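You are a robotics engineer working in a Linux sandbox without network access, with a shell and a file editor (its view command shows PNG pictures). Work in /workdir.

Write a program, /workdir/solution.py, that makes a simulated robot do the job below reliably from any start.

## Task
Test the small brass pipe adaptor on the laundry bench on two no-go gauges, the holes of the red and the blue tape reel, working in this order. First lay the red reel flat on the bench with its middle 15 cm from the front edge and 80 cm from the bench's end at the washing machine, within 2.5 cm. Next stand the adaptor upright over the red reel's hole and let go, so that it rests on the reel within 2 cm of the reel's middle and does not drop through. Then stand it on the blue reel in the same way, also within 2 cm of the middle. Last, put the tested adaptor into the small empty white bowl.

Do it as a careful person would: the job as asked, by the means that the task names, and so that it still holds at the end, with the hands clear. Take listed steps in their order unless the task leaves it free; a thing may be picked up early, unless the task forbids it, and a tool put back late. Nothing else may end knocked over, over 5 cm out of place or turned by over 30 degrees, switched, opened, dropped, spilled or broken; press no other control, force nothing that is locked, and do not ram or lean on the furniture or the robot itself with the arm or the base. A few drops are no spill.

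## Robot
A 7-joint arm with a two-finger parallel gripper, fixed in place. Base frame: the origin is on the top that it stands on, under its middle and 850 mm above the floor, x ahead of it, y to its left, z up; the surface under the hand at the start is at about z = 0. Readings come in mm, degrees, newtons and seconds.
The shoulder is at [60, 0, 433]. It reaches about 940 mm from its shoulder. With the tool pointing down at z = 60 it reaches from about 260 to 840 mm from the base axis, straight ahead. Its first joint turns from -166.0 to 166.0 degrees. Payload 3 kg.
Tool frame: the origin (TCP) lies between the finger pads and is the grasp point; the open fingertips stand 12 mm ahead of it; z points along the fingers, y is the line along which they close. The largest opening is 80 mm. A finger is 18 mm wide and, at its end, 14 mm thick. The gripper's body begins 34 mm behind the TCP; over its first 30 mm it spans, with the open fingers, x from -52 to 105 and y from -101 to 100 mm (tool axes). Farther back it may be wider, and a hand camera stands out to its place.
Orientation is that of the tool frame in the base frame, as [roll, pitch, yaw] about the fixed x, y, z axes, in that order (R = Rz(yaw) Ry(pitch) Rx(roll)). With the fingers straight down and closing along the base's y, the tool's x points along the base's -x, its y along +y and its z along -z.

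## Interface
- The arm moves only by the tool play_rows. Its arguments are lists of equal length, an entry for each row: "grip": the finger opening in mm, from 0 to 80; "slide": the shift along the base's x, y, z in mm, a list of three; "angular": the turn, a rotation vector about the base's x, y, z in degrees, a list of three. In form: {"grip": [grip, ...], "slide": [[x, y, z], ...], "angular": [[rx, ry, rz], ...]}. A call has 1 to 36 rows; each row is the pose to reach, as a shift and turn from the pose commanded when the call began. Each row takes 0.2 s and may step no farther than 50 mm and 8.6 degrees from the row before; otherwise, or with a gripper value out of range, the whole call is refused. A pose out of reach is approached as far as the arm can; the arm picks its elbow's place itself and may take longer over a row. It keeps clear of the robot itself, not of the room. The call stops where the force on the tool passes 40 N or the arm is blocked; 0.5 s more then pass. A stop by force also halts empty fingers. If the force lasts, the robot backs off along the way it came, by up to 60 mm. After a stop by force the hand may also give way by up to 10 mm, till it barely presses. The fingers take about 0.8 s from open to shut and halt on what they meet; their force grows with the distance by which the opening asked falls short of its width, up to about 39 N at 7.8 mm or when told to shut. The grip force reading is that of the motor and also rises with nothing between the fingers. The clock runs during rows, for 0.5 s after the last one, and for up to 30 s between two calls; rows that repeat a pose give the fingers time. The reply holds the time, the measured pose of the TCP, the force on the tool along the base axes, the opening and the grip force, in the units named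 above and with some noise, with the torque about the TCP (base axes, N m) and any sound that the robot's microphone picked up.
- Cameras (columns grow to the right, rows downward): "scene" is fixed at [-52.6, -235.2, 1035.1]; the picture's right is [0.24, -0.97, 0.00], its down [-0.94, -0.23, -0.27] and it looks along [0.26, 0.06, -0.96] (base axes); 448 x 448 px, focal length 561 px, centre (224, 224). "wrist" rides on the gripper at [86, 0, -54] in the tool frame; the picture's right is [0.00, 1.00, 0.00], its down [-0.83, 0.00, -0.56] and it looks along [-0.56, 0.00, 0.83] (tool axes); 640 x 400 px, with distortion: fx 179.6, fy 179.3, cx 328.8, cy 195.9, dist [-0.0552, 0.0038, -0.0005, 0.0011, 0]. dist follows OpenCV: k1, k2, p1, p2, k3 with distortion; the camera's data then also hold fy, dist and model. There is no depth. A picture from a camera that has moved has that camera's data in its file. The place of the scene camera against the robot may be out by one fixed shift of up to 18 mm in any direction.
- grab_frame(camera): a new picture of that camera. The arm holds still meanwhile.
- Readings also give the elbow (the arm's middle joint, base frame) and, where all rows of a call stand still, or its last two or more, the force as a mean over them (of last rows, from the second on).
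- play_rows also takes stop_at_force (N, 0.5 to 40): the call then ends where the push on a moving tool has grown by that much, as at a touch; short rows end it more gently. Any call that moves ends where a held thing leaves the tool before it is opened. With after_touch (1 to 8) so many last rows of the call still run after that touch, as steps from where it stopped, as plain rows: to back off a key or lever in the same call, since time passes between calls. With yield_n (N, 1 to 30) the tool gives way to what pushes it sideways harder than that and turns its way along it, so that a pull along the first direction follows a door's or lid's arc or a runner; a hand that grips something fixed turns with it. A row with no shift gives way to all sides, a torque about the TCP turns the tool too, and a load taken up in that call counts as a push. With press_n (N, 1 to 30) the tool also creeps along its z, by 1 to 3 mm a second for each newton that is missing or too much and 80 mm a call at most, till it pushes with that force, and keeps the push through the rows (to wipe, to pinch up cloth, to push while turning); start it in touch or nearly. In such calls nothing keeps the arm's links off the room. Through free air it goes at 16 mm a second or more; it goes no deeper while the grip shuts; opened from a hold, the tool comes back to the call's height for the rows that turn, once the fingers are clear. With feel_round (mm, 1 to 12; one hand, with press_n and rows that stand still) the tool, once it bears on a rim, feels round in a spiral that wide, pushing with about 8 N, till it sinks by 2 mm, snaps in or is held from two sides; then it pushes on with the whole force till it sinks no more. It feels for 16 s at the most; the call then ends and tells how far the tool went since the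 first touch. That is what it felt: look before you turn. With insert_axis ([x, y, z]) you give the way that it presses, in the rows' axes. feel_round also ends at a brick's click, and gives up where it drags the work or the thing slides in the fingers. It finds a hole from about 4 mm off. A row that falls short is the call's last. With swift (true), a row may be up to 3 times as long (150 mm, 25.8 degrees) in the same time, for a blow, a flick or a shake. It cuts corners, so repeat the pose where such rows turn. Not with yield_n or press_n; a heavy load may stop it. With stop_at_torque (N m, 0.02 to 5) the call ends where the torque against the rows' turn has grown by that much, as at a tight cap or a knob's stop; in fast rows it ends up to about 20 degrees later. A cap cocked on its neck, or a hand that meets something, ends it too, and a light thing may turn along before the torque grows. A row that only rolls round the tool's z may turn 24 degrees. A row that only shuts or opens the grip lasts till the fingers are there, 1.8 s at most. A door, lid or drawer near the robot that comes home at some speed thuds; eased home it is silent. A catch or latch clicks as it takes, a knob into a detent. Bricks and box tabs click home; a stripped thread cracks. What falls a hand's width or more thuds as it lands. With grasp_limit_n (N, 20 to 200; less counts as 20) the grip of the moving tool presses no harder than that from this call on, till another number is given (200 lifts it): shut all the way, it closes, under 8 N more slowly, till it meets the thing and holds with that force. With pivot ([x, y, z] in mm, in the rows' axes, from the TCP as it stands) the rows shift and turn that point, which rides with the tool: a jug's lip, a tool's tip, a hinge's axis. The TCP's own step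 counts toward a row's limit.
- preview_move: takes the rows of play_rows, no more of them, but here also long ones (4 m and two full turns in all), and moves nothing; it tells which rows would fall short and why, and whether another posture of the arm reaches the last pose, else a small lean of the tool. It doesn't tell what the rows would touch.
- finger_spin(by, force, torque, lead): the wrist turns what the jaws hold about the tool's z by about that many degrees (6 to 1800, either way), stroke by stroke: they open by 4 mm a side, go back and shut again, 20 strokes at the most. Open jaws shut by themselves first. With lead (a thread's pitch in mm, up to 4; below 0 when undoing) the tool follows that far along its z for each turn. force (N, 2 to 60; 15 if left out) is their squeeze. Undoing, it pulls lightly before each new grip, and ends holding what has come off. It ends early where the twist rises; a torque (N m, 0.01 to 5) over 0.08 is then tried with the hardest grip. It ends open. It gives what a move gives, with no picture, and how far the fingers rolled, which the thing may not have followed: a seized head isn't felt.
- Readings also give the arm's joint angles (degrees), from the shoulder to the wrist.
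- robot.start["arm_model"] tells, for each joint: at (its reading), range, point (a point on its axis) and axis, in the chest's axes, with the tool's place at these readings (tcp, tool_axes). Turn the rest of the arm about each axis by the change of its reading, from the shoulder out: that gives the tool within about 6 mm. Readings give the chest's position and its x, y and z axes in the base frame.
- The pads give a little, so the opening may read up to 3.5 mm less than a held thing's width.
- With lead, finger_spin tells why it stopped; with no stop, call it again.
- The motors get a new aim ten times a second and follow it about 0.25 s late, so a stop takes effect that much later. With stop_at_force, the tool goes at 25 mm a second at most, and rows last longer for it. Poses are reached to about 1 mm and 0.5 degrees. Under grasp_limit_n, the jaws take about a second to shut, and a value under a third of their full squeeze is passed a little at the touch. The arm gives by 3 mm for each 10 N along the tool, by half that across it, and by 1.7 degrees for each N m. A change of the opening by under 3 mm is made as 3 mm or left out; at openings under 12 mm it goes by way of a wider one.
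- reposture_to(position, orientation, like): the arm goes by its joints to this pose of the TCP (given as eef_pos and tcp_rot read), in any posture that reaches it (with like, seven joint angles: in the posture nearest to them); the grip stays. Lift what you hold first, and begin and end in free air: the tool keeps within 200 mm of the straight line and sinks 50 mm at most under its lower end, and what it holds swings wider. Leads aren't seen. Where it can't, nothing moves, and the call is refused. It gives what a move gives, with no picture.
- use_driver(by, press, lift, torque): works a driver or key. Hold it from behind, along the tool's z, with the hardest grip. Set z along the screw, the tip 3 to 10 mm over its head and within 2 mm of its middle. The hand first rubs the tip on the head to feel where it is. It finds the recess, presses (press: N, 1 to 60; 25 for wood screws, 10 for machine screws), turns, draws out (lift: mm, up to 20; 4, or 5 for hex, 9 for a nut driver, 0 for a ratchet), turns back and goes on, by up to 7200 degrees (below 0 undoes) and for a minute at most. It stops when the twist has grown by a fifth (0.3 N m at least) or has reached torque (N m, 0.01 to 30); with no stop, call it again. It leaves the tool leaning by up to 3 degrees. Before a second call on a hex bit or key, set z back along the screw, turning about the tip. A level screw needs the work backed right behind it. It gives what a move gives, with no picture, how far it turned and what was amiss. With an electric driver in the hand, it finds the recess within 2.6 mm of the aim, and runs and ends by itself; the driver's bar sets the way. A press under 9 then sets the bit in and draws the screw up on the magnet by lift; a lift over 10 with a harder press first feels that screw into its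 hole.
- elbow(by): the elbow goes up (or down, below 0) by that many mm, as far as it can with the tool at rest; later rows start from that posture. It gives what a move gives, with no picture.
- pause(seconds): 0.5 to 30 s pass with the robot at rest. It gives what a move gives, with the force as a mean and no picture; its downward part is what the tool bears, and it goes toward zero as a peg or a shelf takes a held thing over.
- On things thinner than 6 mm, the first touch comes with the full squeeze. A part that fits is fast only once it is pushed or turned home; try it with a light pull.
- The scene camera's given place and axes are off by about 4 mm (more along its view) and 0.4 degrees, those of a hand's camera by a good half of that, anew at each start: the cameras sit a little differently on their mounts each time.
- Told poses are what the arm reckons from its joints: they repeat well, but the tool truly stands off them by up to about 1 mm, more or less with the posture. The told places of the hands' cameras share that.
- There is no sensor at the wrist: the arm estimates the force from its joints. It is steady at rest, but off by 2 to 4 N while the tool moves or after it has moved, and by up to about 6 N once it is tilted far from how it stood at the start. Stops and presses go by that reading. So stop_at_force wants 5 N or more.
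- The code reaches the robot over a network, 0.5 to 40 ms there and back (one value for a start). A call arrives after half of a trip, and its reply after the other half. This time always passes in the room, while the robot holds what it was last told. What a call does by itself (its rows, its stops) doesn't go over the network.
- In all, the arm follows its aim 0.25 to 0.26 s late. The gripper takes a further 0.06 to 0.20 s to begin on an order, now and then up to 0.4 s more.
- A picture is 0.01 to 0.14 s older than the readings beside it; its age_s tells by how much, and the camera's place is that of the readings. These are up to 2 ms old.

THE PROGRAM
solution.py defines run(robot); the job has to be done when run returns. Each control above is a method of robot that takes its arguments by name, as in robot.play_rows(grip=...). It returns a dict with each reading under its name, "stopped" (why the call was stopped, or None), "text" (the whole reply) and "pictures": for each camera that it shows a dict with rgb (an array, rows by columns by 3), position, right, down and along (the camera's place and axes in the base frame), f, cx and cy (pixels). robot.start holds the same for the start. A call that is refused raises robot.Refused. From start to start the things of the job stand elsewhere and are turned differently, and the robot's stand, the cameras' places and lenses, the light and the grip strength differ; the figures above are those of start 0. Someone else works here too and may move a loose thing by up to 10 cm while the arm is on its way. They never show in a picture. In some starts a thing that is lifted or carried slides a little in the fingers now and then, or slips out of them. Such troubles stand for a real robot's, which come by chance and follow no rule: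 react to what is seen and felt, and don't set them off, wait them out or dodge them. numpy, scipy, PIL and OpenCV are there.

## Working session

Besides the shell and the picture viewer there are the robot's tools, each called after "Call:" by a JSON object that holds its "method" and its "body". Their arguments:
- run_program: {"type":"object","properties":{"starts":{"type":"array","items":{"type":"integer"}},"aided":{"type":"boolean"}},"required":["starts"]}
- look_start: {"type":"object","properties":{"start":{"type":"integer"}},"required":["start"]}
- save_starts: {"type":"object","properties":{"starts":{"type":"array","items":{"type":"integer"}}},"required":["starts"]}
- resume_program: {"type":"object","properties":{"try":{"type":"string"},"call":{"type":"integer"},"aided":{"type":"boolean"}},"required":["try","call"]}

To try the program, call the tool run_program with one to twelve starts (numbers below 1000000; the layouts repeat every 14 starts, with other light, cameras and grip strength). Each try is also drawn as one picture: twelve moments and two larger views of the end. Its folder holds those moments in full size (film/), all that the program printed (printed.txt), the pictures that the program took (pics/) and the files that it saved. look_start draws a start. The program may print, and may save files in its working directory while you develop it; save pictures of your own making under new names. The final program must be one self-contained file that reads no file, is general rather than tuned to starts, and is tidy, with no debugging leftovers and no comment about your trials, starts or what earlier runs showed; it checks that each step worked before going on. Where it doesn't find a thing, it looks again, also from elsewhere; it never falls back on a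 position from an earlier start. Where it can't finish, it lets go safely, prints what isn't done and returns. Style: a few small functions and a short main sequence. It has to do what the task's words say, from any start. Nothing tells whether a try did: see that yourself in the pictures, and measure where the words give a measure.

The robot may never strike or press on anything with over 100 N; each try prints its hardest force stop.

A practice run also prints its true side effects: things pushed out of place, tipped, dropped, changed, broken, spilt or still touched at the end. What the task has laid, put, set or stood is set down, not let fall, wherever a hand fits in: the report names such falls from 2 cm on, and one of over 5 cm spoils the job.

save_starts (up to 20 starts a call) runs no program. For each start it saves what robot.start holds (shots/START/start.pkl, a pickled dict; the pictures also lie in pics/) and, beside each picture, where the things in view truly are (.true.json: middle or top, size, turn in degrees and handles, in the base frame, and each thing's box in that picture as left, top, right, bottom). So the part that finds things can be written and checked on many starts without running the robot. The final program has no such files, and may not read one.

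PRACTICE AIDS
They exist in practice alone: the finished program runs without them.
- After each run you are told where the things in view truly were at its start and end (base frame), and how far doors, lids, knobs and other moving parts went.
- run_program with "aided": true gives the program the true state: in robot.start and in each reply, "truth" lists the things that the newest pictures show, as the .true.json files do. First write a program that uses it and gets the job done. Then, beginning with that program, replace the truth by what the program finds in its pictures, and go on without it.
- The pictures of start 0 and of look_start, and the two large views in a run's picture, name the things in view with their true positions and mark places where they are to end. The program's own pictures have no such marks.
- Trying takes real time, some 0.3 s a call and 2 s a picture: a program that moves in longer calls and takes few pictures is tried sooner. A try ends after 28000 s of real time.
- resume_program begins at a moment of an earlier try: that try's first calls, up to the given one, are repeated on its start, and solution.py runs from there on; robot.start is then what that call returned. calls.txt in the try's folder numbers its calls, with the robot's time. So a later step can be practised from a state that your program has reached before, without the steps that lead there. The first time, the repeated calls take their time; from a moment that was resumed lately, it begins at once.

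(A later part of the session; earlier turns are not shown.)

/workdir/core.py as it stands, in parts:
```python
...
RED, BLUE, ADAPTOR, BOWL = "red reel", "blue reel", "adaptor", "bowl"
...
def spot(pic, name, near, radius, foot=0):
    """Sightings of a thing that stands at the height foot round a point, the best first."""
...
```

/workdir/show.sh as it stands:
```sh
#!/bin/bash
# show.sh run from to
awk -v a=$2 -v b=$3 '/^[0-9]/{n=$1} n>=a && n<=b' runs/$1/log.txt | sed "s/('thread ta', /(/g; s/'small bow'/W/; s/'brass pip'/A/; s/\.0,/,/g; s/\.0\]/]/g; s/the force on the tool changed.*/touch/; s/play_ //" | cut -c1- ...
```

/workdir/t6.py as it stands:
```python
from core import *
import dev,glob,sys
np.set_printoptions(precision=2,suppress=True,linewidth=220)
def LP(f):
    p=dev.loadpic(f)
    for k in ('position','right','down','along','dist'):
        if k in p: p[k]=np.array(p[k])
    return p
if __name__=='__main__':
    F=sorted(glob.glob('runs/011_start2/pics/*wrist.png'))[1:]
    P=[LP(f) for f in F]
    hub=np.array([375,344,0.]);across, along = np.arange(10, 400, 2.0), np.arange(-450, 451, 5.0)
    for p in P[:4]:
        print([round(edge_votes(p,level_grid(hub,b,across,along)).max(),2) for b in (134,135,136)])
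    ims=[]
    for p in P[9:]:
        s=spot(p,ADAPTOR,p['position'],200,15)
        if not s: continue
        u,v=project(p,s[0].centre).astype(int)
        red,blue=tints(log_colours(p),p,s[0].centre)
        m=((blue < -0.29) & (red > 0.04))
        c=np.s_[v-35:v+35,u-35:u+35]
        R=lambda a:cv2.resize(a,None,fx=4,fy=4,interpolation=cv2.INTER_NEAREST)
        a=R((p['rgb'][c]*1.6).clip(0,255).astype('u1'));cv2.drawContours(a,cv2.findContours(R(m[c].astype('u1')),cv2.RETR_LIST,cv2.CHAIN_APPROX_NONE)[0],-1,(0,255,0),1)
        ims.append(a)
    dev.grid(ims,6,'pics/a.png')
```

View /workdir/pics/verify.png

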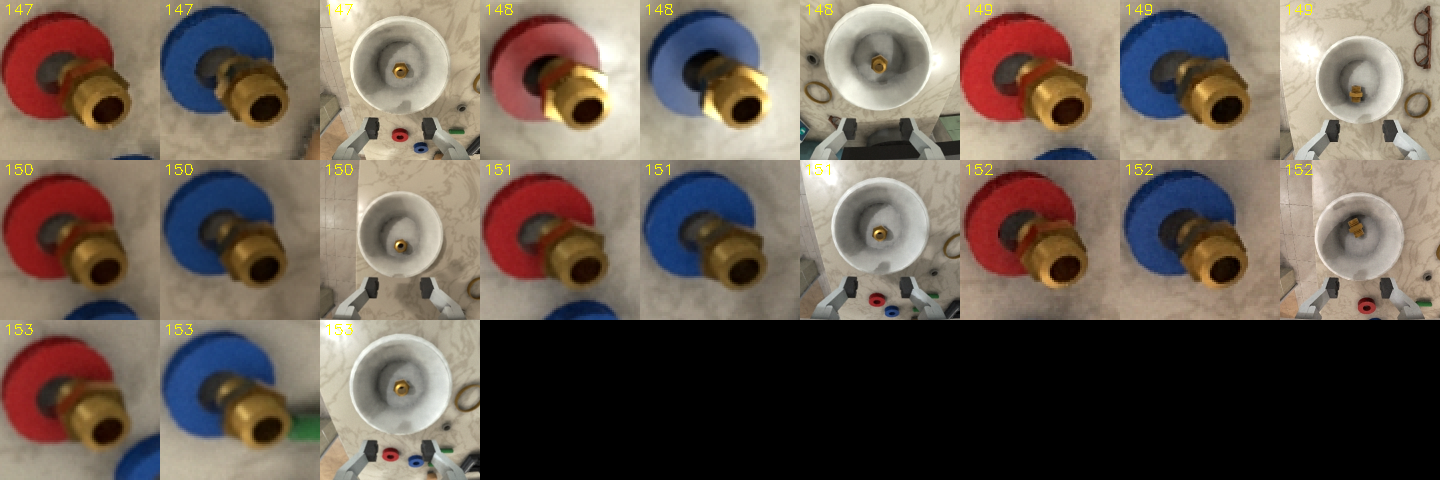

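Call:
{"method": "run_program", "body": {"starts": [7001,18342,29573,40814,52055,63296,74537,85778,97019,208260,319501,430742]}}

```text
start 7001: the program ran to its end; ended at 153 s after 117 calls; force stops 0; side effects: none; picture: runs/026_start7001/film.png
truly, at the start (base frame, mm): thread tape reel middle [505.0, 33.0, 8.0], turned -79.0 degrees; laundry bench top [645.0, -220.0, 0.0], turned 180.0 degrees; brass pipe fitting middle [803.0, -22.0, 17.0], turned -125.0 degrees; thread tape reel middle [600.0, -60.0, 8.0], turned 180.0 degrees; small bowl middle [942.0, 54.0, 33.0], turned 41.0 degrees; stain brush middle [520.0, -165.0, 17.0], turned -172.0 degrees; rechargeable battery middle [614.0, -160.0, 7.0], turned 180.0 degrees; olive soap bar middle [410.0, -170.0, 15.0], turned 174.0 degrees; rechargeable battery middle [694.0, -175.0, 7.0], turned 180.0 degrees; dosing cup middle [290.0, -190.0, 49.0], turned 180.0 degrees; finger ring middle [790.0, -150.0, 4.0], turned 180.0 degrees
truly, at the end (base frame, mm): thread tape reel middle [671.0, 3.0, 8.0], turned -82.0 degrees; laundry bench top [645.0, -220.0, 0.0], turned 180.0 degrees; brass pipe fitting middle [919.0, 45.0, 17.0], turned 118.0 degrees; thread tape reel middle [599.0, -61.0, 8.0], turned 179.0 degrees; small bowl middle [895.0, 37.0, 33.0], turned 40.0 degrees; rechargeable battery middle [614.0, -160.0, 7.0], turned 180.0 degrees; rechargeable battery middle [694.0, -175.0, 7.0], turned 180.0 degrees; stain brush middle [520.0, -165.0, 17.0], turned -172.0 degrees; finger ring middle [790.0, -150.0, 4.0], turned 180.0 degrees; olive soap bar middle [410.0, -170.0, 15.0], turned 174.0 degrees; left charger spring contact middle [644.0, -297.0, 23.0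], slid to -0.0 (shut 0.0, open 4.0); right charger spring contact middle [596.0, -297.0, 23.0], slid to -0.0 (shut 0.0, open 4.0); bangle middle [870.0, -180.0, 4.0], turned 180.0 degrees; top mending drawer middle [690.0, -71.0, -194.0], slid to 0.0 (shut 0.0, open 430.0); battery charger middle [620.0, -330.0, 16.0], turned 180.0 degrees; dosing cup middle [290.0, -190.0, 49.0], turned 180.0 degrees
truly, parts that move: dosing scale tare button slides from 0 (shut) to 2 (open) mm: -0 at the start, -0 to -0 on the way, -0 at the end; washing liquid dispenser pump slides from 0 (shut) to 13 (open) mm: -0 at the start, -0 to -0 on the way, -0 at the end; top mending drawer slides from 0 (shut) to 430 (open) mm: 0 at the start, 0 to 0 on the way, 0 at the end; right arm of the reading glasses turns from 0 (shut) to 92 (open) degrees: -0 at the start, -0 to -0 on the way, -0 at the end; left arm of the reading glasses turns from 0 (shut) to 92 (open) degrees: -0 at the start, -0 to -0 on the way, -0 at the end; ultrasonic start button slides from 0 (shut) to 3 (open) mm: -0 at the start, -0 to -0 on the way, -0 at the end; ultrasonic bath lid turns from 0 (shut) to 105 (open) degrees: -0 at the start, -0 to -0 on the way, -0 at the end; left charger spring contact slides from 0 (shut) to 4 (open) mm: -0 at the start, -0 to -0 on the way, -0 at the end
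Done: measure out the red reel's place
Done: lay the red reel there
Done: stand the adaptor on the red reel
Done: stand the adaptor on the blue reel
Done: put the adaptor into the bowl
Done: see that the red reel is still at its place

start 18342: the program ran to its end; ended at 142 s after 113 calls; force stops 0; side effects: none; picture: runs/026_start18342/film.png
truly, at the start (base frame, mm): thread tape reel middle [324.0, 337.0, 8.0], turned -127.0 degrees; laundry bench top [576.0, 265.0, 0.0], turned -135.0 degrees; brass pipe fitting middle [341.0, 503.0, 17.0], turned -105.0 degrees; thread tape reel middle [431.0, 347.0, 8.0], turned -135.0 degrees; small bowl middle [509.0, 604.0, 33.0], turned -164.0 degrees; stain brush middle [449.0, 216.0, 17.0], turned -127.0 degrees; olive soap bar middle [375.0, 134.0, 15.0], turned -141.0 degrees; rechargeable battery middle [512.0, 286.0, 7.0], turned -135.0 degrees; battery charger middle [636.0, 170.0, 16.0], turned -135.0 degrees; dosing cup middle [304.0, 35.0, 49.0], turned -135.0 degrees; rechargeable battery middle [579.0, 332.0, 7.0], turned -135.0 degrees; dosing scale tare button middle [431.0, -56.0, 19.0], slid to -0.0 (shut 0.0, open 2.0); battery charger plug middle [769.0, -48.0, 210.0], turned -135.0 degrees; dosing scale middle [530.0, -78.0, 9.0], turned -135.0 degrees; washing liquid dispenser pump middle [410.0, -212.0, 202.0], slid to -0.0 (shut 0.0, open 13.0); battery charger cord middle [745.0, 12.0, 44.0]
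truly, at the end (base frame, mm): thread tape reel middle [440.0, 441.0, 8.0], turned -139.0 degrees; laundry bench top [576.0, 265.0, 0.0], turned -135.0 degrees; brass pipe fitting middle [509.0, 604.0, 21.0], turned -51.0 degrees; thread tape reel middle [431.0, 346.0, 8.0], turned -135.0 degrees; small bowl middle [509.0, 604.0, 33.0], turned -164.0 degrees; rechargeable battery middle [512.0, 286.0, 7.0], turned -135.0 degrees; rechargeable battery middle [579.0, 332.0, 7.0], turned -135.0 degrees; stain brush middle [449.0, 216.0, 17.0], turned -127.0 degrees; finger ring middle [629.0, 417.0, 4.0], turned -135.0 degrees; olive soap bar middle [375.0, 134.0, 15.0], turned -141.0 degrees; left charger spring contact middle [630.0, 210.0, 23.0], slid to -0.0 (shut 0.0, open 4.0); right charger spring contact middle [596.0, 176.0, 23.0], slid to -0.0 (shut 0.0, open 4.0); bangle middle [707.0, 453.0, 4.0], turned -135.0 degrees; battery charger middle [636.0, 170.0, 16.0], turned -135.0 degrees; dosing cup middle [304.0, 35.0, 49.0], turned -135.0 degrees; reading glasses middle [810.0, 562.0, 8.0], turned -131.0 degrees
truly, parts that move: dosing scale tare button slides from 0 (shut) to 2 (open) mm: -0 at the start, -0 to -0 on the way, -0 at the end; washing liquid dispenser pump slides from 0 (shut) to 13 (open) mm: -0 at the start, -0 to -0 on the way, -0 at the end; right charger spring contact slides from 0 (shut) to 4 (open) mm: -0 at the start, -0 to -0 on the way, -0 at the end; right arm of the reading glasses turns from 0 (shut) to 92 (open) degrees: -0 at the start, -0 to -0 on the way, -0 at the end; left arm of the reading glasses turns from 0 (shut) to 92 (open) degrees: -0 at the start, -0 to -0 on the way, -0 at the end; ultrasonic start button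 slides from 0 (shut) to 3 (open) mm: -0 at the start, -0 to -0 on the way, -0 at the end; ultrasonic bath lid turns from 0 (shut) to 105 (open) degrees: -0 at the start, -0 to -0 on the way, -0 at the end; left charger spring contact slides from 0 (shut) to 4 (open) mm: -0 at the start, -0 to -0 on the way, -0 at the end
Done: measure out the red reel's place
Done: lay the red reel there
Done: stand the adaptor on the red reel
Done: stand the adaptor on the blue reel
Done: put the adaptor into the bowl
Done: see that the red reel is still at its place

start 29573: the program ran to its end; ended at 160 s after 128 calls; force stops 0; side effects: none; picture: runs/026_start29573/film.png
truly, at the start (base frame, mm): thread tape reel middle [358.0, 378.0, 8.0], turned -36.0 degrees; laundry bench top [576.0, 265.0, 0.0], turned -135.0 degrees; brass pipe fitting middle [491.0, 538.0, 17.0], turned -171.0 degrees; thread tape reel middle [436.0, 323.0, 8.0], turned 122.0 degrees; small bowl middle [561.0, 647.0, 33.0], turned -165.0 degrees; stain brush middle [449.0, 216.0, 17.0], turned -127.0 degrees
truly, at the end (base frame, mm): thread tape reel middle [432.0, 434.0, 8.0], turned -41.0 degrees; laundry bench top [576.0, 265.0, 0.0], turned -135.0 degrees; brass pipe fitting middle [555.0, 651.0, 21.0], turned -93.0 degrees; thread tape reel middle [436.0, 323.0, 8.0], turned 122.0 degrees; small bowl middle [561.0, 647.0, 33.0], turned -165.0 degrees; rechargeable battery middle [512.0, 286.0, 7.0], turned -135.0 degrees; rechargeable battery middle [579.0, 332.0, 7.0], turned -135.0 degrees; stain brush middle [449.0, 216.0, 17.0], turned -127.0 degrees; finger ring middle [629.0, 417.0, 4.0], turned -135.0 degrees; olive soap bar middle [375.0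, 134.0, 15.0], turned -141.0 degrees; left charger spring contact middle [630.0, 210.0, 23.0], slid to -0.0 (shut 0.0, open 4.0); right charger spring contact middle [596.0, 176.0, 23.0], slid to -0.0 (shut 0.0, open 4.0); bangle middle [707.0, 453.0, 4.0], turned -135.0 degrees; battery charger middle [636.0, 170.0, 16.0], turned -135.0 degrees; dosing cup middle [304.0, 35.0, 49.0], turned -135.0 degrees; reading glasses middle [810.0, 562.0, 8.0], turned -131.0 degrees
truly, parts that move: dosing scale tare button slides from 0 (shut) to 2 (open) mm: -0 at the start, -0 to -0 on the way, -0 at the end; right charger spring contact slides from 0 (shut) to 4 (open) mm: -0 at the start, -0 to -0 on the way, -0 at the end; right arm of the reading glasses turns from 0 (shut) to 92 (open) degrees: -0 at the start, -0 to -0 on the way, -0 at the end; left arm of the reading glasses turns from 0 (shut) to 92 (open) degrees: -0 at the start, -0 to -0 on the way, -0 at the end; ultrasonic start button slides from 0 (shut) to 3 (open) mm: -0 at the start, -0 to -0 on the way, -0 at the end; ultrasonic bath lid turns from 0 (shut) to 105 (open) degrees: -0 at the start, -0 to -0 on the way, -0 at the end; left charger spring contact slides from 0 (shut) to 4 (open) mm: -0 at the start, -0 to -0 on the way, -0 at the end; hand washer crank turns from 0 (shut) to 360 (open) degrees: 0 at the start, 0 to 0 on the way, 0 at the end
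Done: measure out the red reel's place
Setback: the red reel has been moved
Done: lay the red reel there
Done: stand the adaptor on the red reel
Done: stand the adaptor on the blue reel
Done: put the adaptor into the bowl
Done: see that the red reel is still at its place

start 40814: the program ran to its end; ended at 149 s after 116 calls; force stops 0; side effects: none; picture: runs/026_start40814/film.png
truly, at the start (base frame, mm): thread tape reel middle [325.0, 285.0, 8.0], turned 179.0 degrees; laundry bench top [576.0, 265.0, 0.0], turned -135.0 degrees; brass pipe fitting middle [388.0, 511.0, 17.0], turned -102.0 degrees; thread tape reel middle [433.0, 320.0, 8.0], turned 89.0 degrees; small bowl middle [570.0, 533.0, 33.0], turned -59.0 degrees
truly, at the end (base frame, mm): thread tape reel middle [444.0, 443.0, 8.0], turned 21.0 degrees; laundry bench top [576.0, 265.0, 0.0], turned -135.0 degrees; brass pipe fitting middle [570.0, 534.0, 21.0], turned -21.0 degrees; thread tape reel middle [433.0, 320.0, 8.0], turned 89.0 degrees; small bowl middle [570.0, 533.0, 33.0], turned -59.0 degrees; rechargeable battery middle [512.0, 286.0, 7.0], turned -135.0 degrees; rechargeable battery middle [579.0, 332.0, 7.0], turned -135.0 degrees; stain brush middle [449.0, 216.0, 17.0], turned -127.0 degrees; finger ring middle [629.0, 417.0, 4.0], turned -135.0 degrees; olive soap bar middle [375.0, 134.0, 15.0], turned -141.0 degrees; left charger spring contact middle [630.0, 210.0, 23.0], slid to -0.0 (shut 0.0, open 4.0); bangle middle [707.0, 453.0, 4.0], turned -135.0 degrees; right charger spring contact middle [596.0, 176.0, 23.0], slid to -0.0 (shut 0.0, open 4.0); battery charger middle [636.0, 170.0, 16.0], turned -135.0 degrees; dosing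 cup middle [304.0, 35.0, 49.0], turned -135.0 degrees
truly, parts that move: dosing scale tare button slides from 0 (shut) to 2 (open) mm: -0 at the start, -0 to -0 on the way, -0 at the end; washing liquid dispenser pump slides from 0 (shut) to 13 (open) mm: -0 at the start, -0 to -0 on the way, -0 at the end; right charger spring contact slides from 0 (shut) to 4 (open) mm: -0 at the start, -0 to -0 on the way, -0 at the end; left charger spring contact slides from 0 (shut) to 4 (open) mm: -0 at the start, -0 to -0 on the way, -0 at the end; top mending drawer slides from 0 (shut) to 430 (open) mm: 0 at the start, 0 to 0 on the way, 0 at the end
Done: measure out the red reel's place
Done: lay the red reel there
Done: stand the adaptor on the red reel
Done: stand the adaptor on the blue reel
Done: put the adaptor into the bowl
Done: see that the red reel is still at its place

start 52055: the program ran to its end; ended at 143 s after 112 calls; force stops 0; side effects: none; picture: runs/026_start52055/film.png
truly, at the start (base frame, mm): thread tape reel middle [297.0, 363.0, 8.0], turned -49.0 degrees; laundry bench top [576.0, 265.0, 0.0], turned -135.0 degrees; brass pipe fitting middle [308.0, 449.0, 17.0], turned 80.0 degrees; thread tape reel middle [431.0, 346.0, 8.0], turned -135.0 degrees; small bowl middle [677.0, 628.0, 33.0], turned -12.0 degrees
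truly, at the end (base frame, mm): thread tape reel middle [425.0, 433.0, 8.0], turned -57.0 degrees; laundry bench top [576.0, 265.0, 0.0], turned -135.0 degrees; brass pipe fitting middle [661.0, 609.0, 17.0], turned -157.0 degrees; thread tape reel middle [431.0, 346.0, 8.0], turned -135.0 degrees; small bowl middle [677.0, 627.0, 33.0], turned -12.0 degrees; rechargeable battery middle [512.0, 286.0, 7.0], turned -135.0 degrees; stain brush middle [449.0, 216.0, 17.0], turned -127.0 degrees; rechargeable battery middle [579.0, 332.0, 7.0], turned -135.0 degrees; finger ring middle [629.0, 417.0, 4.0], turned -135.0 degrees; olive soap bar middle [375.0, 134.0, 15.0], turned -141.0 degrees; left charger spring contact middle [630.0, 210.0, 23.0], slid to -0.0 (shut 0.0, open 4.0); right charger spring contact middle [596.0, 176.0, 23.0], slid to -0.0 (shut 0.0, open 4.0); bangle middle [707.0, 453.0, 4.0], turned -135.0 degrees; top mending drawer middle [503.0, 403.0, -194.0], slid to 0.0 (shut 0.0, open 430.0); battery charger middle [636.0, 170.0, 16.0], turned -135.0 degrees; dosing cup middle [304.0, 35.0, 49.0], turned -135.0 degrees
truly, parts that move: dosing scale tare button slides from 0 (shut) to 2 (open) mm: -0 at the start, -0 to -0 on the way, -0 at the end; right charger spring contact slides from 0 (shut) to 4 (open) mm: -0 at the start, -0 to -0 on the way, -0 at the end; top mending drawer slides from 0 (shut) to 430 (open) mm: 0 at the start, 0 to 0 on the way, 0 at the end; right arm of the reading glasses turns from 0 (shut) to 92 (open) degrees: -0 at the start, -0 to -0 on the way, -0 at the end; left arm of the reading glasses turns from 0 (shut) to 92 (open) degrees: -0 at the start, -0 to -0 on the way, -0 at the end; ultrasonic start button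 slides from 0 (shut) to 3 (open) mm: -0 at the start, -0 to -0 on the way, -0 at the end; ultrasonic bath lid turns from 0 (shut) to 105 (open) degrees: -0 at the start, -0 to -0 on the way, -0 at the end; top peg drawer slides from 0 (shut) to 430 (open) mm: 0 at the start, 0 to 0 on the way, 0 at the end
Done: measure out the red reel's place
Done: lay the red reel there
Done: stand the adaptor on the red reel
Done: stand the adaptor on the blue reel
Done: put the adaptor into the bowl
Done: see that the red reel is still at its place

start 63296: the program ran to its end; ended at 136 s after 111 calls; force stops 0; side effects: none; picture: runs/026_start63296/film.png
truly, at the start (base frame, mm): thread tape reel middle [324.0, 337.0, 8.0], turned -127.0 degrees; laundry bench top [576.0, 265.0, 0.0], turned -135.0 degrees; brass pipe fitting middle [342.0, 503.0, 17.0], turned -105.0 degrees; thread tape reel middle [431.0, 346.0, 8.0], turned -135.0 degrees; small bowl middle [509.0, 604.0, 33.0], turned -164.0 degrees; stain brush middle [449.0, 216.0, 17.0], turned -127.0 degrees; rechargeable battery middle [512.0, 286.0, 7.0], turned -135.0 degrees; olive soap bar middle [375.0, 134.0, 15.0], turned -141.0 degrees; rechargeable battery middle [579.0, 332.0, 7.0], turned -135.0 degrees; dosing cup middle [304.0, 35.0, 49.0], turned -135.0 degrees
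truly, at the end (base frame, mm): thread tape reel middle [436.0, 438.0, 8.0], turned -139.0 degrees; laundry bench top [576.0, 265.0, 0.0], turned -135.0 degrees; brass pipe fitting middle [509.0, 605.0, 21.0], turned -81.0 degrees; thread tape reel middle [432.0, 346.0, 8.0], turned -135.0 degrees; small bowl middle [509.0, 604.0, 33.0], turned -164.0 degrees; rechargeable battery middle [512.0, 286.0, 7.0], turned -135.0 degrees; rechargeable battery middle [579.0, 332.0, 7.0], turned -135.0 degrees; stain brush middle [449.0, 216.0, 17.0], turned -127.0 degrees; finger ring middle [629.0, 417.0, 4.0], turned -135.0 degrees; olive soap bar middle [375.0, 134.0, 15.0], turned -141.0 degrees; left charger spring contact middle [630.0, 210.0, 23.0], slid to -0.0 (shut 0.0, open 4.0); right charger spring contact middle [596.0, 176.0, 23.0], slid to -0.0 (shut 0.0, open 4.0); battery charger middle [636.0, 170.0, 16.0], turned -135.0 degrees; dosing cup middle [304.0, 35.0, 49.0], turned -135.0 degrees
truly, parts that move: dosing scale tare button slides from 0 (shut) to 2 (open) mm: -0 at the start, -0 to -0 on the way, -0 at the end; right charger spring contact slides from 0 (shut) to 4 (open) mm: -0 at the start, -0 to -0 on the way, -0 at the end; left arm of the reading glasses turns from 0 (shut) to 92 (open) degrees: -0 at the start, -0 to -0 on the way, -0 at the end; left charger spring contact slides from 0 (shut) to 4 (open) mm: -0 at the start, -0 to -0 on the way, -0 at the end; top mending drawer slides from 0 (shut) to 430 (open) mm: 0 at the start, 0 to 0 on the way, 0 at the end
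Done: measure out the red reel's place
Done: lay the red reel there
Done: stand the adaptor on the red reel
Done: stand the adaptor on the blue reel
Done: put the adaptor into the bowl
Done: see that the red reel is still at its place

start 74537: the program ran to its end; ended at 143 s after 111 calls; force stops 0; side effects: none; picture: runs/026_start74537/film.png
truly, at the start (base frame, mm): thread tape reel middle [505.0, 33.0, 8.0], turned -79.0 degrees; laundry bench top [645.0, -220.0, 0.0], turned 180.0 degrees; brass pipe fitting middle [803.0, -22.0, 17.0], turned -125.0 degrees; thread tape reel middle [600.0, -60.0, 8.0], turned 180.0 degrees; small bowl middle [942.0, 54.0, 33.0], turned 41.0 degrees
truly, at the end (base frame, mm): thread tape reel middle [667.0, -1.0, 8.0], turned -74.0 degrees; laundry bench top [645.0, -220.0, 0.0], turned 180.0 degrees; brass pipe fitting middle [917.0, 57.0, 17.0], turned -97.0 degrees; thread tape reel middle [600.0, -60.0, 8.0], turned 180.0 degrees; small bowl middle [941.0, 54.0, 33.0], turned 40.0 degrees; rechargeable battery middle [614.0, -160.0, 7.0], turned 180.0 degrees; rechargeable battery middle [694.0, -175.0, 7.0], turned 180.0 degrees; stain brush middle [520.0, -165.0, 17.0], turned -172.0 degrees; finger ring middle [790.0, -150.0, 4.0], turned 180.0 degrees; olive soap bar middle [410.0, -170.0, 15.0], turned 174.0 degrees; left charger spring contact middle [644.0, -297.0, 23.0], slid to -0.0 (shut 0.0, open 4.0); right charger spring contact middle [596.0, -297.0, 23.0], slid to -0.0 (shut 0.0, open 4.0); bangle middle [870.0, -180.0, 4.0], turned 180.0 degrees; battery charger middle [620.0, -330.0, 16.0], turned 180.0 degrees; dosing cup middle [290.0, -190.0, 49.0], turned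 180.0 degrees; reading glasses middle [1020.0, -175.0, 8.0], turned -176.0 degrees
truly, parts that move: dosing scale tare button slides from 0 (shut) to 2 (open) mm: -0 at the start, -0 to -0 on the way, -0 at the end; washing liquid dispenser pump slides from 0 (shut) to 13 (open) mm: -0 at the start, -0 to -0 on the way, -0 at the end; right arm of the reading glasses turns from 0 (shut) to 92 (open) degrees: -0 at the start, -0 to -0 on the way, -0 at the end; ultrasonic bath lid turns from 0 (shut) to 105 (open) degrees: -0 at the start, -0 to -0 on the way, -0 at the end; left arm of the reading glasses turns from 0 (shut) to 92 (open) degrees: -0 at the start, -0 to -0 on the way, -0 at the end; ultrasonic start button slides from 0 (shut) to 3 (open) mm: -0 at the start, -0 to -0 on the way, -0 at the end; left charger spring contact slides from 0 (shut) to 4 (open) mm: -0 at the start, -0 to -0 on the way, -0 at the end; right charger spring contact slides from 0 (shut) to 4 (open) mm: -0 at the start, -0 to -0 on the way, -0 at the end
Done: measure out the red reel's place
Done: lay the red reel there
Done: stand the adaptor on the red reel
Done: stand the adaptor on the blue reel
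Done: put the adaptor into the bowl
Done: see that the red reel is still at its place

start 85778: the program ran to its end; ended at 142 s after 112 calls; force stops 0; side effects: none; picture: runs/026_start85778/film.png
truly, at the start (base frame, mm): thread tape reel middle [366.0, -402.0, 8.0], turned -129.0 degrees; laundry bench top [442.0, -131.0, 0.0], turned -45.0 degrees; brass pipe fitting middle [387.0, -472.0, 17.0], turned -46.0 degrees; thread tape reel middle [363.0, -292.0, 8.0], turned 136.0 degrees; small bowl middle [121.0, -200.0, 33.0], turned 87.0 degrees; ultrasonic bath lid middle [345.0, 161.0, 136.0], turned to -0.0 degrees (shut 0.0, open 105.0)
truly, at the end (base frame, mm): thread tape reel middle [277.0, -274.0, 8.0], turned -127.0 degrees; laundry bench top [442.0, -131.0, 0.0], turned -45.0 degrees; brass pipe fitting middle [92.0, -190.0, 17.0], turned 22.0 degrees; thread tape reel middle [362.0, -292.0, 8.0], turned 135.0 degrees; small bowl middle [120.0, -200.0, 33.0], turned 87.0 degrees; rechargeable battery middle [375.0, -128.0, 7.0], turned -45.0 degrees; finger ring middle [290.0, -78.0, 4.0], turned -45.0 degrees; rechargeable battery middle [421.0, -195.0, 7.0], turned -45.0 degrees; stain brush middle [491.0, -258.0, 17.0], turned -37.0 degrees; bangle middle [255.0, 0.0, 4.0], turned -45.0 degrees; left charger spring contact middle [497.0, -77.0, 23.0], slid to -0.0 (shut 0.0, open 4.0); right charger spring contact middle [531.0, -111.0, 23.0], slid to -0.0 (shut 0.0, open 4.0); top mending drawer middle [305.0, -205.0, -194.0], slid to 0.0 (shut 0.0, open 430.0); olive soap bar middle [573.0, -332.0, 15.0], turned -51.0 degrees; battery charger middle [537.0, -71.0, 16.0], turned -45.0 degrees; right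 arm of the reading glasses middle [149.0, 107.0, 15.0], turned to -0.0 degrees (shut 0.0, open 92.0)
truly, parts that move: ultrasonic bath lid turns from 0 (shut) to 105 (open) degrees: -0 at the start, -0 to -0 on the way, -0 at the end; right charger spring contact slides from 0 (shut) to 4 (open) mm: -0 at the start, -0 to -0 on the way, -0 at the end; left charger spring contact slides from 0 (shut) to 4 (open) mm: -0 at the start, -0 to -0 on the way, -0 at the end; top mending drawer slides from 0 (shut) to 430 (open) mm: 0 at the start, 0 to 0 on the way, 0 at the end; dosing scale tare button slides from 0 (shut) to 2 (open) mm: -0 at the start, -0 to -0 on the way, -0 at the end; washing liquid dispenser pump slides from 0 (shut) to 13 (open) mm: -0 at the start, -0 to -0 on the way, -0 at the end; right arm of the reading glasses turns from 0 (shut) to 92 (open) degrees: -0 at the start, -0 to -0 on the way, -0 at the end; ultrasonic start button slides from 0 (shut) to 3 (open) mm: -0 at the start, -0 to -0 on the way, -0 at the end
Done: measure out the red reel's place
Done: lay the red reel there
Done: stand the adaptor on the red reel
Done: stand the adaptor on the blue reel
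Done: put the adaptor into the bowl
Done: see that the red reel is still at its place

start 97019: the program ran to its end; ended at 163 s after 124 calls; force stops 0; side effects: none; picture: runs/026_start97019/film.png
truly, at the start (base frame, mm): thread tape reel middle [337.0, 337.0, 8.0], turned -131.0 degrees; laundry bench top [576.0, 265.0, 0.0], turned -135.0 degrees; brass pipe fitting middle [463.0, 605.0, 17.0], turned -158.0 degrees; thread tape reel middle [477.0, 353.0, 8.0], turned 42.0 degrees; small bowl middle [613.0, 578.0, 33.0], turned -84.0 degrees; stain brush middle [449.0, 216.0, 17.0], turned -127.0 degrees; rechargeable battery middle [512.0, 286.0, 7.0], turned -135.0 degrees; olive soap bar middle [375.0, 134.0, 15.0], turned -141.0 degrees; rechargeable battery middle [579.0, 332.0, 7.0], turned -135.0 degrees; finger ring middle [629.0, 417.0, 4.0], turned -135.0 degrees; dosing cup middle [304.0, 35.0, 49.0], turned -135.0 degrees
truly, at the end (base frame, mm): thread tape reel middle [432.0, 439.0, 8.0], turned -112.0 degrees; laundry bench top [576.0, 265.0, 0.0], turned -135.0 degrees; brass pipe fitting middle [620.0, 648.0, 17.0], turned -59.0 degrees; thread tape reel middle [477.0, 353.0, 8.0], turned 42.0 degrees; small bowl middle [635.0, 665.0, 33.0], turned -84.0 degrees; rechargeable battery middle [512.0, 286.0, 7.0], turned -135.0 degrees; rechargeable battery middle [579.0, 332.0, 7.0], turned -135.0 degrees; stain brush middle [449.0, 216.0, 17.0], turned -127.0 degrees; finger ring middle [629.0, 417.0, 4.0], turned -135.0 degrees; olive soap bar middle [375.0, 134.0, 15.0], turned -141.0 degrees; left charger spring contact middle [630.0, 210.0, 23.0], slid to -0.0 (shut 0.0, open 4.0); right charger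 spring contact middle [596.0, 176.0, 23.0], slid to -0.0 (shut 0.0, open 4.0); bangle middle [707.0, 453.0, 4.0], turned -135.0 degrees; battery charger middle [636.0, 170.0, 16.0], turned -135.0 degrees; dosing cup middle [304.0, 35.0, 49.0], turned -135.0 degrees; reading glasses middle [810.0, 562.0, 8.0], turned -131.0 degrees
truly, parts that move: dosing scale tare button slides from 0 (shut) to 2 (open) mm: -0 at the start, -0 to -0 on the way, -0 at the end; washing liquid dispenser pump slides from 0 (shut) to 13 (open) mm: -0 at the start, -0 to -0 on the way, -0 at the end; right charger spring contact slides from 0 (shut) to 4 (open) mm: -0 at the start, -0 to -0 on the way, -0 at the end; right arm of the reading glasses turns from 0 (shut) to 92 (open) degrees: -0 at the start, -0 to -0 on the way, -0 at the end; ultrasonic bath lid turns from 0 (shut) to 105 (open) degrees: -0 at the start, -0 to -0 on the way, -0 at the end; left arm of the reading glasses turns from 0 (shut) to 92 (open) degrees: -0 at the start, -0 to -0 on the way, -0 at the end; ultrasonic start button slides from 0 (shut) to 3 (open) mm: -0 at the start, -0 to -0 on the way, -0 at the end; left charger spring contact slides from 0 (shut) to 4 (open) mm: -0 at the start, -0 to -0 on the way, -0 at the end
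Done: measure out the red reel's place
Done: lay the red reel there
Done: stand the adaptor on the red reel
Done: stand the adaptor on the blue reel
Done: put the adaptor into the bowl
Done: see that the red reel is still at its place

start 208260: the program ran to its end; ended at 143 s after 110 calls; force stops 0; side effects: none; picture: runs/026_start208260/film.png
truly, at the start (base frame, mm): thread tape reel middle [312.0, 356.0, 8.0], turned 37.0 degrees; laundry bench top [576.0, 265.0, 0.0], turned -135.0 degrees; brass pipe fitting middle [298.0, 239.0, 17.0], turned 118.0 degrees; thread tape reel middle [431.0, 346.0, 8.0], turned -135.0 degrees; small bowl middle [630.0, 694.0, 33.0], turned -10.0 degrees; stain brush middle [449.0, 216.0, 17.0], turned -127.0 degrees; rechargeable battery middle [512.0, 286.0, 7.0], turned -135.0 degrees; rechargeable battery middle [579.0, 332.0, 7.0], turned -135.0 degrees; finger ring middle [629.0, 417.0, 4.0], turned -135.0 degrees; olive soap bar middle [375.0, 134.0, 15.0], turned -141.0 degrees; battery charger middle [636.0, 170.0, 16.0], turned -135.0 degrees; bangle middle [707.0, 453.0, 4.0], turned -135.0 degrees
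truly, at the end (base frame, mm): thread tape reel middle [440.0, 439.0, 8.0], turned 42.0 degrees; laundry bench top [576.0, 265.0, 0.0], turned -135.0 degrees; brass pipe fitting middle [600.0, 671.0, 23.0], turned 179.0 degrees; thread tape reel middle [431.0, 346.0, 8.0], turned -135.0 degrees; small bowl middle [626.0, 692.0, 33.0], turned -11.0 degrees; rechargeable battery middle [512.0, 286.0, 7.0], turned -135.0 degrees; rechargeable battery middle [579.0, 332.0, 7.0], turned -135.0 degrees; stain brush middle [449.0, 216.0, 17.0], turned -127.0 degrees; finger ring middle [629.0, 417.0, 4.0], turned -135.0 degrees; olive soap bar middle [375.0, 134.0, 15.0], turned -141.0 degrees; left charger spring contact middle [630.0, 210.0, 23.0], slid to -0.0 (shut 0.0, open 4.0); right charger spring contact middle [596.0, 176.0, 23.0], slid to -0.0 (shut 0.0, open 4.0); bangle middle [707.0, 453.0, 4.0], turned -135.0 degrees; battery charger middle [636.0, 170.0, 16.0], turned -135.0 degrees; dosing cup middle [304.0, 35.0, 49.0], turned -135.0 degrees; reading glasses middle [810.0, 562.0, 8.0], turned -131.0 degrees
truly, parts that move: dosing scale tare button slides from 0 (shut) to 2 (open) mm: -0 at the start, -0 to -0 on the way, -0 at the end; washing liquid dispenser pump slides from 0 (shut) to 13 (open) mm: -0 at the start, -0 to -0 on the way, -0 at the end; right arm of the reading glasses turns from 0 (shut) to 92 (open) degrees: -0 at the start, -0 to -0 on the way, -0 at the end; left arm of the reading glasses turns from 0 (shut) to 92 (open) degrees: -0 at the start, -0 to -0 on the way, -0 at the end; ultrasonic start button slides from 0 (shut) to 3 (open) mm: -0 at the start, -0 to -0 on the way, -0 at the end; ultrasonic bath lid turns from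 0 (shut) to 105 (open) degrees: -0 at the start, -0 to -0 on the way, -0 at the end; left charger spring contact slides from 0 (shut) to 4 (open) mm: -0 at the start, -0 to -0 on the way, -0 at the end; right charger spring contact slides from 0 (shut) to 4 (open) mm: -0 at the start, -0 to -0 on the way, -0 at the end
Done: measure out the red reel's place
Done: lay the red reel there
Done: stand the adaptor on the red reel
Done: stand the adaptor on the blue reel
Done: put the adaptor into the bowl
Done: see that the red reel is still at its place

start 319501: the program ran to its end; ended at 143 s after 112 calls; force stops 0; side effects: none; picture: runs/026_start319501/film.png
truly, at the start (base frame, mm): thread tape reel middle [330.0, 327.0, 8.0], turned 142.0 degrees; laundry bench top [576.0, 265.0, 0.0], turned -135.0 degrees; brass pipe fitting middle [365.0, 513.0, 17.0], turned 90.0 degrees; thread tape reel middle [438.0, 328.0, 8.0], turned 128.0 degrees; small bowl middle [575.0, 606.0, 33.0], turned -143.0 degrees; washing liquid dispenser pump middle [410.0, -212.0, 202.0], slid to -0.0 (shut 0.0, open 13.0); dosing scale tare button middle [431.0, -56.0, 19.0], slid to -0.0 (shut 0.0, open 2.0); dosing cup middle [304.0, 35.0, 49.0], turned -135.0 degrees; dosing scale middle [530.0, -78.0, 9.0], turned -135.0 degrees; olive soap bar middle [375.0, 134.0, 15.0], turned -141.0 degrees; battery charger plug middle [769.0, -48.0, 210.0], turned -135.0 degrees; washing liquid dispenser middle [417.0, -219.0, 87.0], turned -135.0 degrees; stain brush middle [449.0, 216.0, 17.0], turned -127.0 degrees; battery charger middle [636.0, 170.0, 16.0], turned -135.0 degrees; battery charger cord middle [745.0, 12.0, 44.0]; detergent capsule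 middle [234.0, -99.0, 14.0], turned -95.0 degrees
truly, at the end (base frame, mm): thread tape reel middle [440.0, 439.0, 8.0], turned 152.0 degrees; laundry bench top [576.0, 265.0, 0.0], turned -135.0 degrees; brass pipe fitting middle [573.0, 605.0, 21.0], turned -178.0 degrees; thread tape reel middle [438.0, 328.0, 8.0], turned 128.0 degrees; small bowl middle [575.0, 606.0, 33.0], turned -143.0 degrees; rechargeable battery middle [512.0, 286.0, 7.0], turned -135.0 degrees; rechargeable battery middle [579.0, 332.0, 7.0], turned -135.0 degrees; stain brush middle [449.0, 216.0, 17.0], turned -127.0 degrees; finger ring middle [629.0, 417.0, 4.0], turned -135.0 degrees; olive soap bar middle [375.0, 134.0, 15.0], turned -141.0 degrees; left charger spring contact middle [630.0, 210.0, 23.0], slid to -0.0 (shut 0.0, open 4.0); right charger spring contact middle [596.0, 176.0, 23.0], slid to -0.0 (shut 0.0, open 4.0); bangle middle [707.0, 453.0, 4.0], turned -135.0 degrees; battery charger middle [636.0, 170.0, 16.0], turned -135.0 degrees; dosing cup middle [304.0, 35.0, 49.0], turned -135.0 degrees; reading glasses middle [810.0, 562.0, 8.0], turned -131.0 degrees
truly, parts that move: washing liquid dispenser pump slides from 0 (shut) to 13 (open) mm: -0 at the start, -0 to -0 on the way, -0 at the end; dosing scale tare button slides from 0 (shut) to 2 (open) mm: -0 at the start, -0 to -0 on the way, -0 at the end; right charger spring contact slides from 0 (shut) to 4 (open) mm: -0 at the start, -0 to -0 on the way, -0 at the end; right arm of the reading glasses turns from 0 (shut) to 92 (open) degrees: -0 at the start, -0 to -0 on the way, -0 at the end; left arm of the reading glasses turns from 0 (shut) to 92 (open) degrees: -0 at the start, -0 to -0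 on the way, -0 at the end; ultrasonic start button slides from 0 (shut) to 3 (open) mm: -0 at the start, -0 to -0 on the way, -0 at the end; ultrasonic bath lid turns from 0 (shut) to 105 (open) degrees: -0 at the start, -0 to -0 on the way, -0 at the end; left charger spring contact slides from 0 (shut) to 4 (open) mm: -0 at the start, -0 to -0 on the way, -0 at the end
Done: measure out the red reel's place
Done: lay the red reel there
Done: stand the adaptor on the red reel
Done: stand the adaptor on the blue reel
Done: put the adaptor into the bowl
Done: see that the red reel is still at its place

start 430742: the program ran to its end; ended at 140 s after 111 calls; force stops 0; side effects: none; picture: runs/026_start430742/film.png
truly, at the start (base frame, mm): thread tape reel middle [325.0, 285.0, 8.0], turned 179.0 degrees; laundry bench top [576.0, 265.0, 0.0], turned -135.0 degrees; brass pipe fitting middle [388.0, 511.0, 17.0], turned -102.0 degrees; thread tape reel middle [433.0, 320.0, 8.0], turned 89.0 degrees; small bowl middle [570.0, 533.0, 33.0], turned -59.0 degrees; dosing cup middle [304.0, 35.0, 49.0], turned -135.0 degrees; olive soap bar middle [375.0, 134.0, 15.0], turned -141.0 degrees; stain brush middle [449.0, 216.0, 17.0], turned -127.0 degrees; washing liquid dispenser pump middle [410.0, -212.0, 202.0], slid to -0.0 (shut 0.0, open 13.0); dosing scale tare button middle [431.0, -56.0, 19.0], slid to -0.0 (shut 0.0, open 2.0); rechargeable battery middle [512.0, 286.0, 7.0], turned -135.0 degrees; battery charger middle [636.0, 170.0, 16.0], turned -135.0 degrees; dosing scale middle [530.0, -78.0, 9.0], turned -135.0 degrees; battery charger plug middle [769.0, -48.0, 210.0], turned -135.0 degrees; washing liquid dispenser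 middle [417.0, -219.0, 87.0], turned -135.0 degrees; rechargeable battery middle [579.0, 332.0, 7.0], turned -135.0 degrees
truly, at the end (base frame, mm): thread tape reel middle [432.0, 432.0, 8.0], turned 121.0 degrees; laundry bench top [576.0, 265.0, 0.0], turned -135.0 degrees; thread tape reel middle [434.0, 319.0, 8.0], turned 89.0 degrees; small bowl middle [570.0, 533.0, 33.0], turned -59.0 degrees; rechargeable battery middle [512.0, 286.0, 7.0], turned -135.0 degrees; stain brush middle [449.0, 216.0, 17.0], turned -127.0 degrees; rechargeable battery middle [579.0, 332.0, 7.0], turned -135.0 degrees; finger ring middle [629.0, 417.0, 4.0], turned -135.0 degrees; olive soap bar middle [375.0, 134.0, 15.0], turned -141.0 degrees; left charger spring contact middle [630.0, 210.0, 23.0], slid to -0.0 (shut 0.0, open 4.0); right charger spring contact middle [596.0, 176.0, 23.0], slid to -0.0 (shut 0.0, open 4.0); bangle middle [707.0, 453.0, 4.0], turned -135.0 degrees; battery charger middle [636.0, 170.0, 16.0], turned -135.0 degrees; dosing cup middle [304.0, 35.0, 49.0], turned -135.0 degrees; reading glasses middle [810.0, 562.0, 8.0], turned -131.0 degrees; right arm of the reading glasses middle [814.0, 559.0, 15.0], turned to -0.0 degrees (shut 0.0, open 92.0)
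truly, parts that move: washing liquid dispenser pump slides from 0 (shut) to 13 (open) mm: -0 at the start, -0 to -0 on the way, -0 at the end; dosing scale tare button slides from 0 (shut) to 2 (open) mm: -0 at the start, -0 to -0 on the way, -0 at the end; right arm of the reading glasses turns from 0 (shut) to 92 (open) degrees: -0 at the start, -0 to -0 on the way, -0 at the end; left arm of the reading glasses turns from 0 (shut) to 92 (open) degrees: -0 at the start, -0 to -0 on the way, -0 at the end; ultrasonic start button slides from 0 (shut) to 3 (open) mm: -0 at the start, -0 to -0 on the way, -0 at the end; ultrasonic bath lid turns from 0 (shut) to 105 (open) degrees: -0 at the start, -0 to -0 on the way, -0 at the end; left charger spring contact slides from 0 (shut) to 4 (open) mm: -0 at the start, -0 to -0 on the way, -0 at the end; right charger spring contact slides from 0 (shut) to 4 (open) mm: -0 at the start, -0 to -0 on the way, -0 at the end
Done: measure out the red reel's place
Done: lay the red reel there
Done: stand the adaptor on the red reel
Done: stand the adaptor on the blue reel
Done: put the adaptor into the bowl
Done: see that the red reel is still at its place
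```

```bash
cd /workdir; python3 verify.py runs/026_* | sed 's/026_start[0-9]* blue/blue/'; cat > t12.py <<'E'
from t9 import *
for run,name,near in (('026_start29573',RED,[358,378,0]),('026_start7001',BOWL,[920,45,0]),('026_start97019',BOWL,[620,620,0])):
    print(run,name)
    for f in sorted(glob.glob('runs/%s/pics/*wrist.png'%run))[1:]:
        p=LP(f); s=spot(p,name,np.array(near,float),130)
        if s and (name==BOWL or int(f[-13:-10])<60): print('  ',f[-13:-10],'cam',p['position'].round(),'at',s[0].centre[:2].round())
E
python3 t12.py | awk '{k=$NF $(NF-1)} {print}' | cut -c1-80 | head -70; ./show.sh 022_start5 14 30 | cut -c1-140
```

```text
026_start18342 red reel off 10 lean 3 z 29; blue reel off 10 lean 3 z 30; 
026_start208260 red reel off 9 lean 3 z 31; blue reel off 10 lean 3 z 32; 
026_start29573 red reel off 8 lean 3 z 35; blue reel off 10 lean 8 z 38; 
026_start319501 red reel off 9 lean 3 z 30; blue reel off 9 lean 0 z 31; 
026_start40814 red reel off 11 lean 4 z 28; blue reel off 12 lean 2 z 30; 
026_start430742 red reel off 11 lean 3 z 33; blue reel off 11 lean 1 z 34; 
026_start52055 red reel off 10 lean 2 z 35; blue reel off 9 lean 2 z 36; 
026_start63296 red reel off 9 lean 3 z 33; blue reel off 9 lean 2 z 34; 
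026_start7001 red reel off 11 lean 3 z 32; blue reel off 12 lean 2 z 34; 
026_start74537 red reel off 9 lean 2 z 32; blue reel off 8 lean 3 z 33; 
026_start85778 red reel off 12 lean 3 z 30; blue reel off 11 lean 4 z 33; 
026_start97019 red reel off 9 lean 4 z 33; blue reel off 8 lean 3 z 35; 
026_start29573 red reel
   002 cam [341. 280. 355.] at [359. 378.]
   004 cam [283. 224. 295.] at [359. 380.]
   010 cam [394. 408. 180.] at [358. 379.]
   013 cam [590. 673. 190.] at [354. 369.]
   016 cam [584. 680. 193.] at [353. 369.]
   019 cam [464. 471. 181.] at [357. 376.]
   023 cam [443. 382. 109.] at [307. 342.]
   027 cam [388. 419. 181.] at [294. 331.]
   029 cam [323. 372. 181.] at [295. 333.]
   038 cam [464. 471. 181.] at [292. 329.]
   042 cam [345. 403. 110.] at [294. 331.]
   055 cam [464. 470. 181.] at [432. 434.]
   058 cam [602. 526. 180.] at [428. 432.]
026_start7001 bowl
   013 cam [955.  52. 210.] at [894.  35.]
   015 cam [929.  36. 198.] at [892.  35.]
   018 cam [929.  36. 198.] at [892.  35.]
   109 cam [928.  36. 197.] at [892.  35.]
   125 cam [928.  35. 197.] at [892.  35.]
   127 cam [928.  35. 197.] at [892.  35.]
   136 cam [928.  36. 198.] at [892.  35.]
026_start97019 bowl
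   002 cam [342. 284. 355.] at [614. 584.]
   004 cam [286. 226. 296.] at [616. 586.]
   026 cam [674. 653. 345.] at [634. 666.]
   029 cam [645. 679. 210.] at [634. 666.]
   031 cam [645. 679. 210.] at [634. 666.]
   116 cam [646. 679. 210.] at [634. 666.]
   133 cam [646. 679. 210.] at [634. 666.]
   135 cam [646. 679. 210.] at [634. 666.]
   144 cam [645. 678. 210.] at [634. 666.]
14 pic wrist [([358, 378, 8], 0), (A, [491, 538, 17], 0), ([436, 323, 8], 0), (W, [561, 647, 33], 0)]
   > measure bowl [557.3 647.7  64. ] = [559.3 647.7  64. ] 
15 t 21.1 [416.3, 407.4, 125.1] [179.9, -0.1, 49.1] w 80.0 F [1.1, 1.8, 1.3] q356 [2, -3, 22] 
16 pic wrist [([358, 378, 8], 0), (A, [491, 538, 17], 0), ([436, 323, 8], 0), (W, [561, 647, 33], 0)]
   > free_heading red reel [356.9 377.3  14. ] 0.0 = 181.8019780233999 
17 t 23.3 [357.3, 377.4, 125] [179.9, 0.1, 1.8] w 80.0 F [0.7, 1.7, 1.1] q356 [-6, 10, 16] 
18 t 24.0 [357.4, 377.3, 124.9] [179.8, 0.1, 1.8] w 80.0 F [0.6, 1.8, 1] q356 [-6, 10, 16] 
19 t 25.3 [356.9, 376.8, 53.5] [179.8, 0.1, 1.8] w 80.0 F [0.1, 0.4, 1.4] q356 [-3, 13, 8] 
20 pic wrist [([300, 366, 8], 0), (A, [491, 538, 17], 0), ([436, 323, 8], 0), (W, [561, 647, 33], 0)]
   ! take the red reel has been moved
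21 t 26.7 [356.5, 377.3, 125.3] [179.9, 0.1, 1.9] w 80.0 F [0.1, 0.5, -1.5] q356 [-6, 10, 16] 
22 t 29.0 [335.3, 349.9, 124.6] [180, 0, 52] w 80.0 F [1, 1.9, 0] q356 [3, -6, 12] 
23 pic wrist [([274, 360, 8], 0), (A, [491, 538, 17], 0), ([436, 323, 8], 0), (W, [561, 647, 33], 0)]
   > measure red reel [356.9 377.3   7.5] = [271.8 359.8   7.5] 
24 t 30.4 [254.4, 329.1, 125.3] [-180, 0.2, 59.5] w 80.0 F [1.8, 1.2, 0.1] q356 [2, -7, 6] 
25 pic wrist [([274, 360, 8], 0), (A, [491, 538, 17], 0), ([436, 323, 8], 0), (W, [561, 647, 33], 0)]
   > measure red reel [271.8 359.8   7.5] = [272.5 359.2   7.5] 
   > reel_laid = False 
26 t 34.0 [538, 618.9, 124.8] [-179.8, -8.6, 52.4] w 80.0 F [-1.5, 1.6, 1.1] q356 [4, -5, 41] 
27 pic wrist [([274, 360, 8], 0), (A, [491, 538, 17], 0), ([436, 323, 8], 0), (W, [561, 647, 33], 0)]
   > measure bowl [559.3 647.7  64. ] = [559.3 647.7  64. ] 
28 pause t 35.5 [538, 619.1, 125.2] [-179.8, -8.6, 52.5] w 80.0 F [-1.3, 1.5, 0.8] q356 [4, -5, 41] 
29 pic wrist [([274, 360, 8], 0), (A, [491, 538, 17], 0), ([436, 323, 8], 0), (W, [561, 647, 33], 0)]
   > measure bowl [559.3 647.7  64. ] = [559.3 647.7  64. ] 
30 t 38.1 [416.2, 407.5, 125] [-179.9, 0, 49] w 80.0 F [-0.1, 0.9, -0.3] q356 [2, -3, 22] 
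```

View /workdir/pics/verify.png

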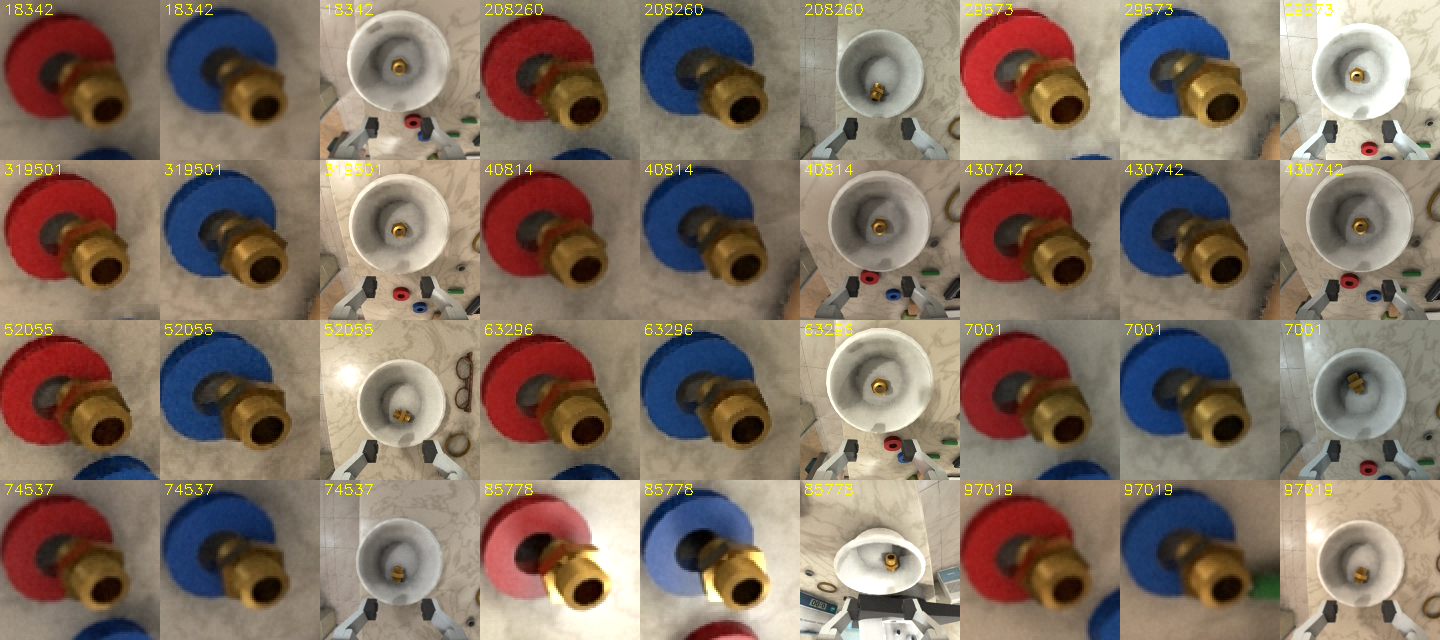

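```bash
cd /workdir; md5sum solution.py runs/02[456]_*/solution.py | awk '{print $1}' | sort | uniq -c; grep -nE "open\(|truth|pickle|json|imwrite|print\(" solution.py; grep -n "#" solution.py; cat runs/02[456]_*/printed.txt | sort | uniq -c
```

```text
     27 fe2fe265b022e3ebac17b9db962cd915
693:                print("Setback:", setback)
706:        print("Done:", steps.pop(0)[0])
709:        print("Not done:", words)
20:# The adaptor tips on the hole's edge when it is nearly, but not quite, centred. This far from the
21:# middle its axis is still over the hole and its foot has a firm seat.
24:# rings: (radius, level) about the centre; hang: height of the TCP over the foot of the held thing.
44:# Geometry
102:# Pictures
272:# Motion
386:    # Getting about
425:    # Looking
520:    # Handling
636:    # The steps, each with its check
     26 Done: lay the red reel there
     26 Done: measure out the red reel's place
     26 Done: put the adaptor into the bowl
     26 Done: see that the red reel is still at its place
     26 Done: stand the adaptor on the blue reel
     26 Done: stand the adaptor on the red reel
      1 Setback: the red reel has been moved
```

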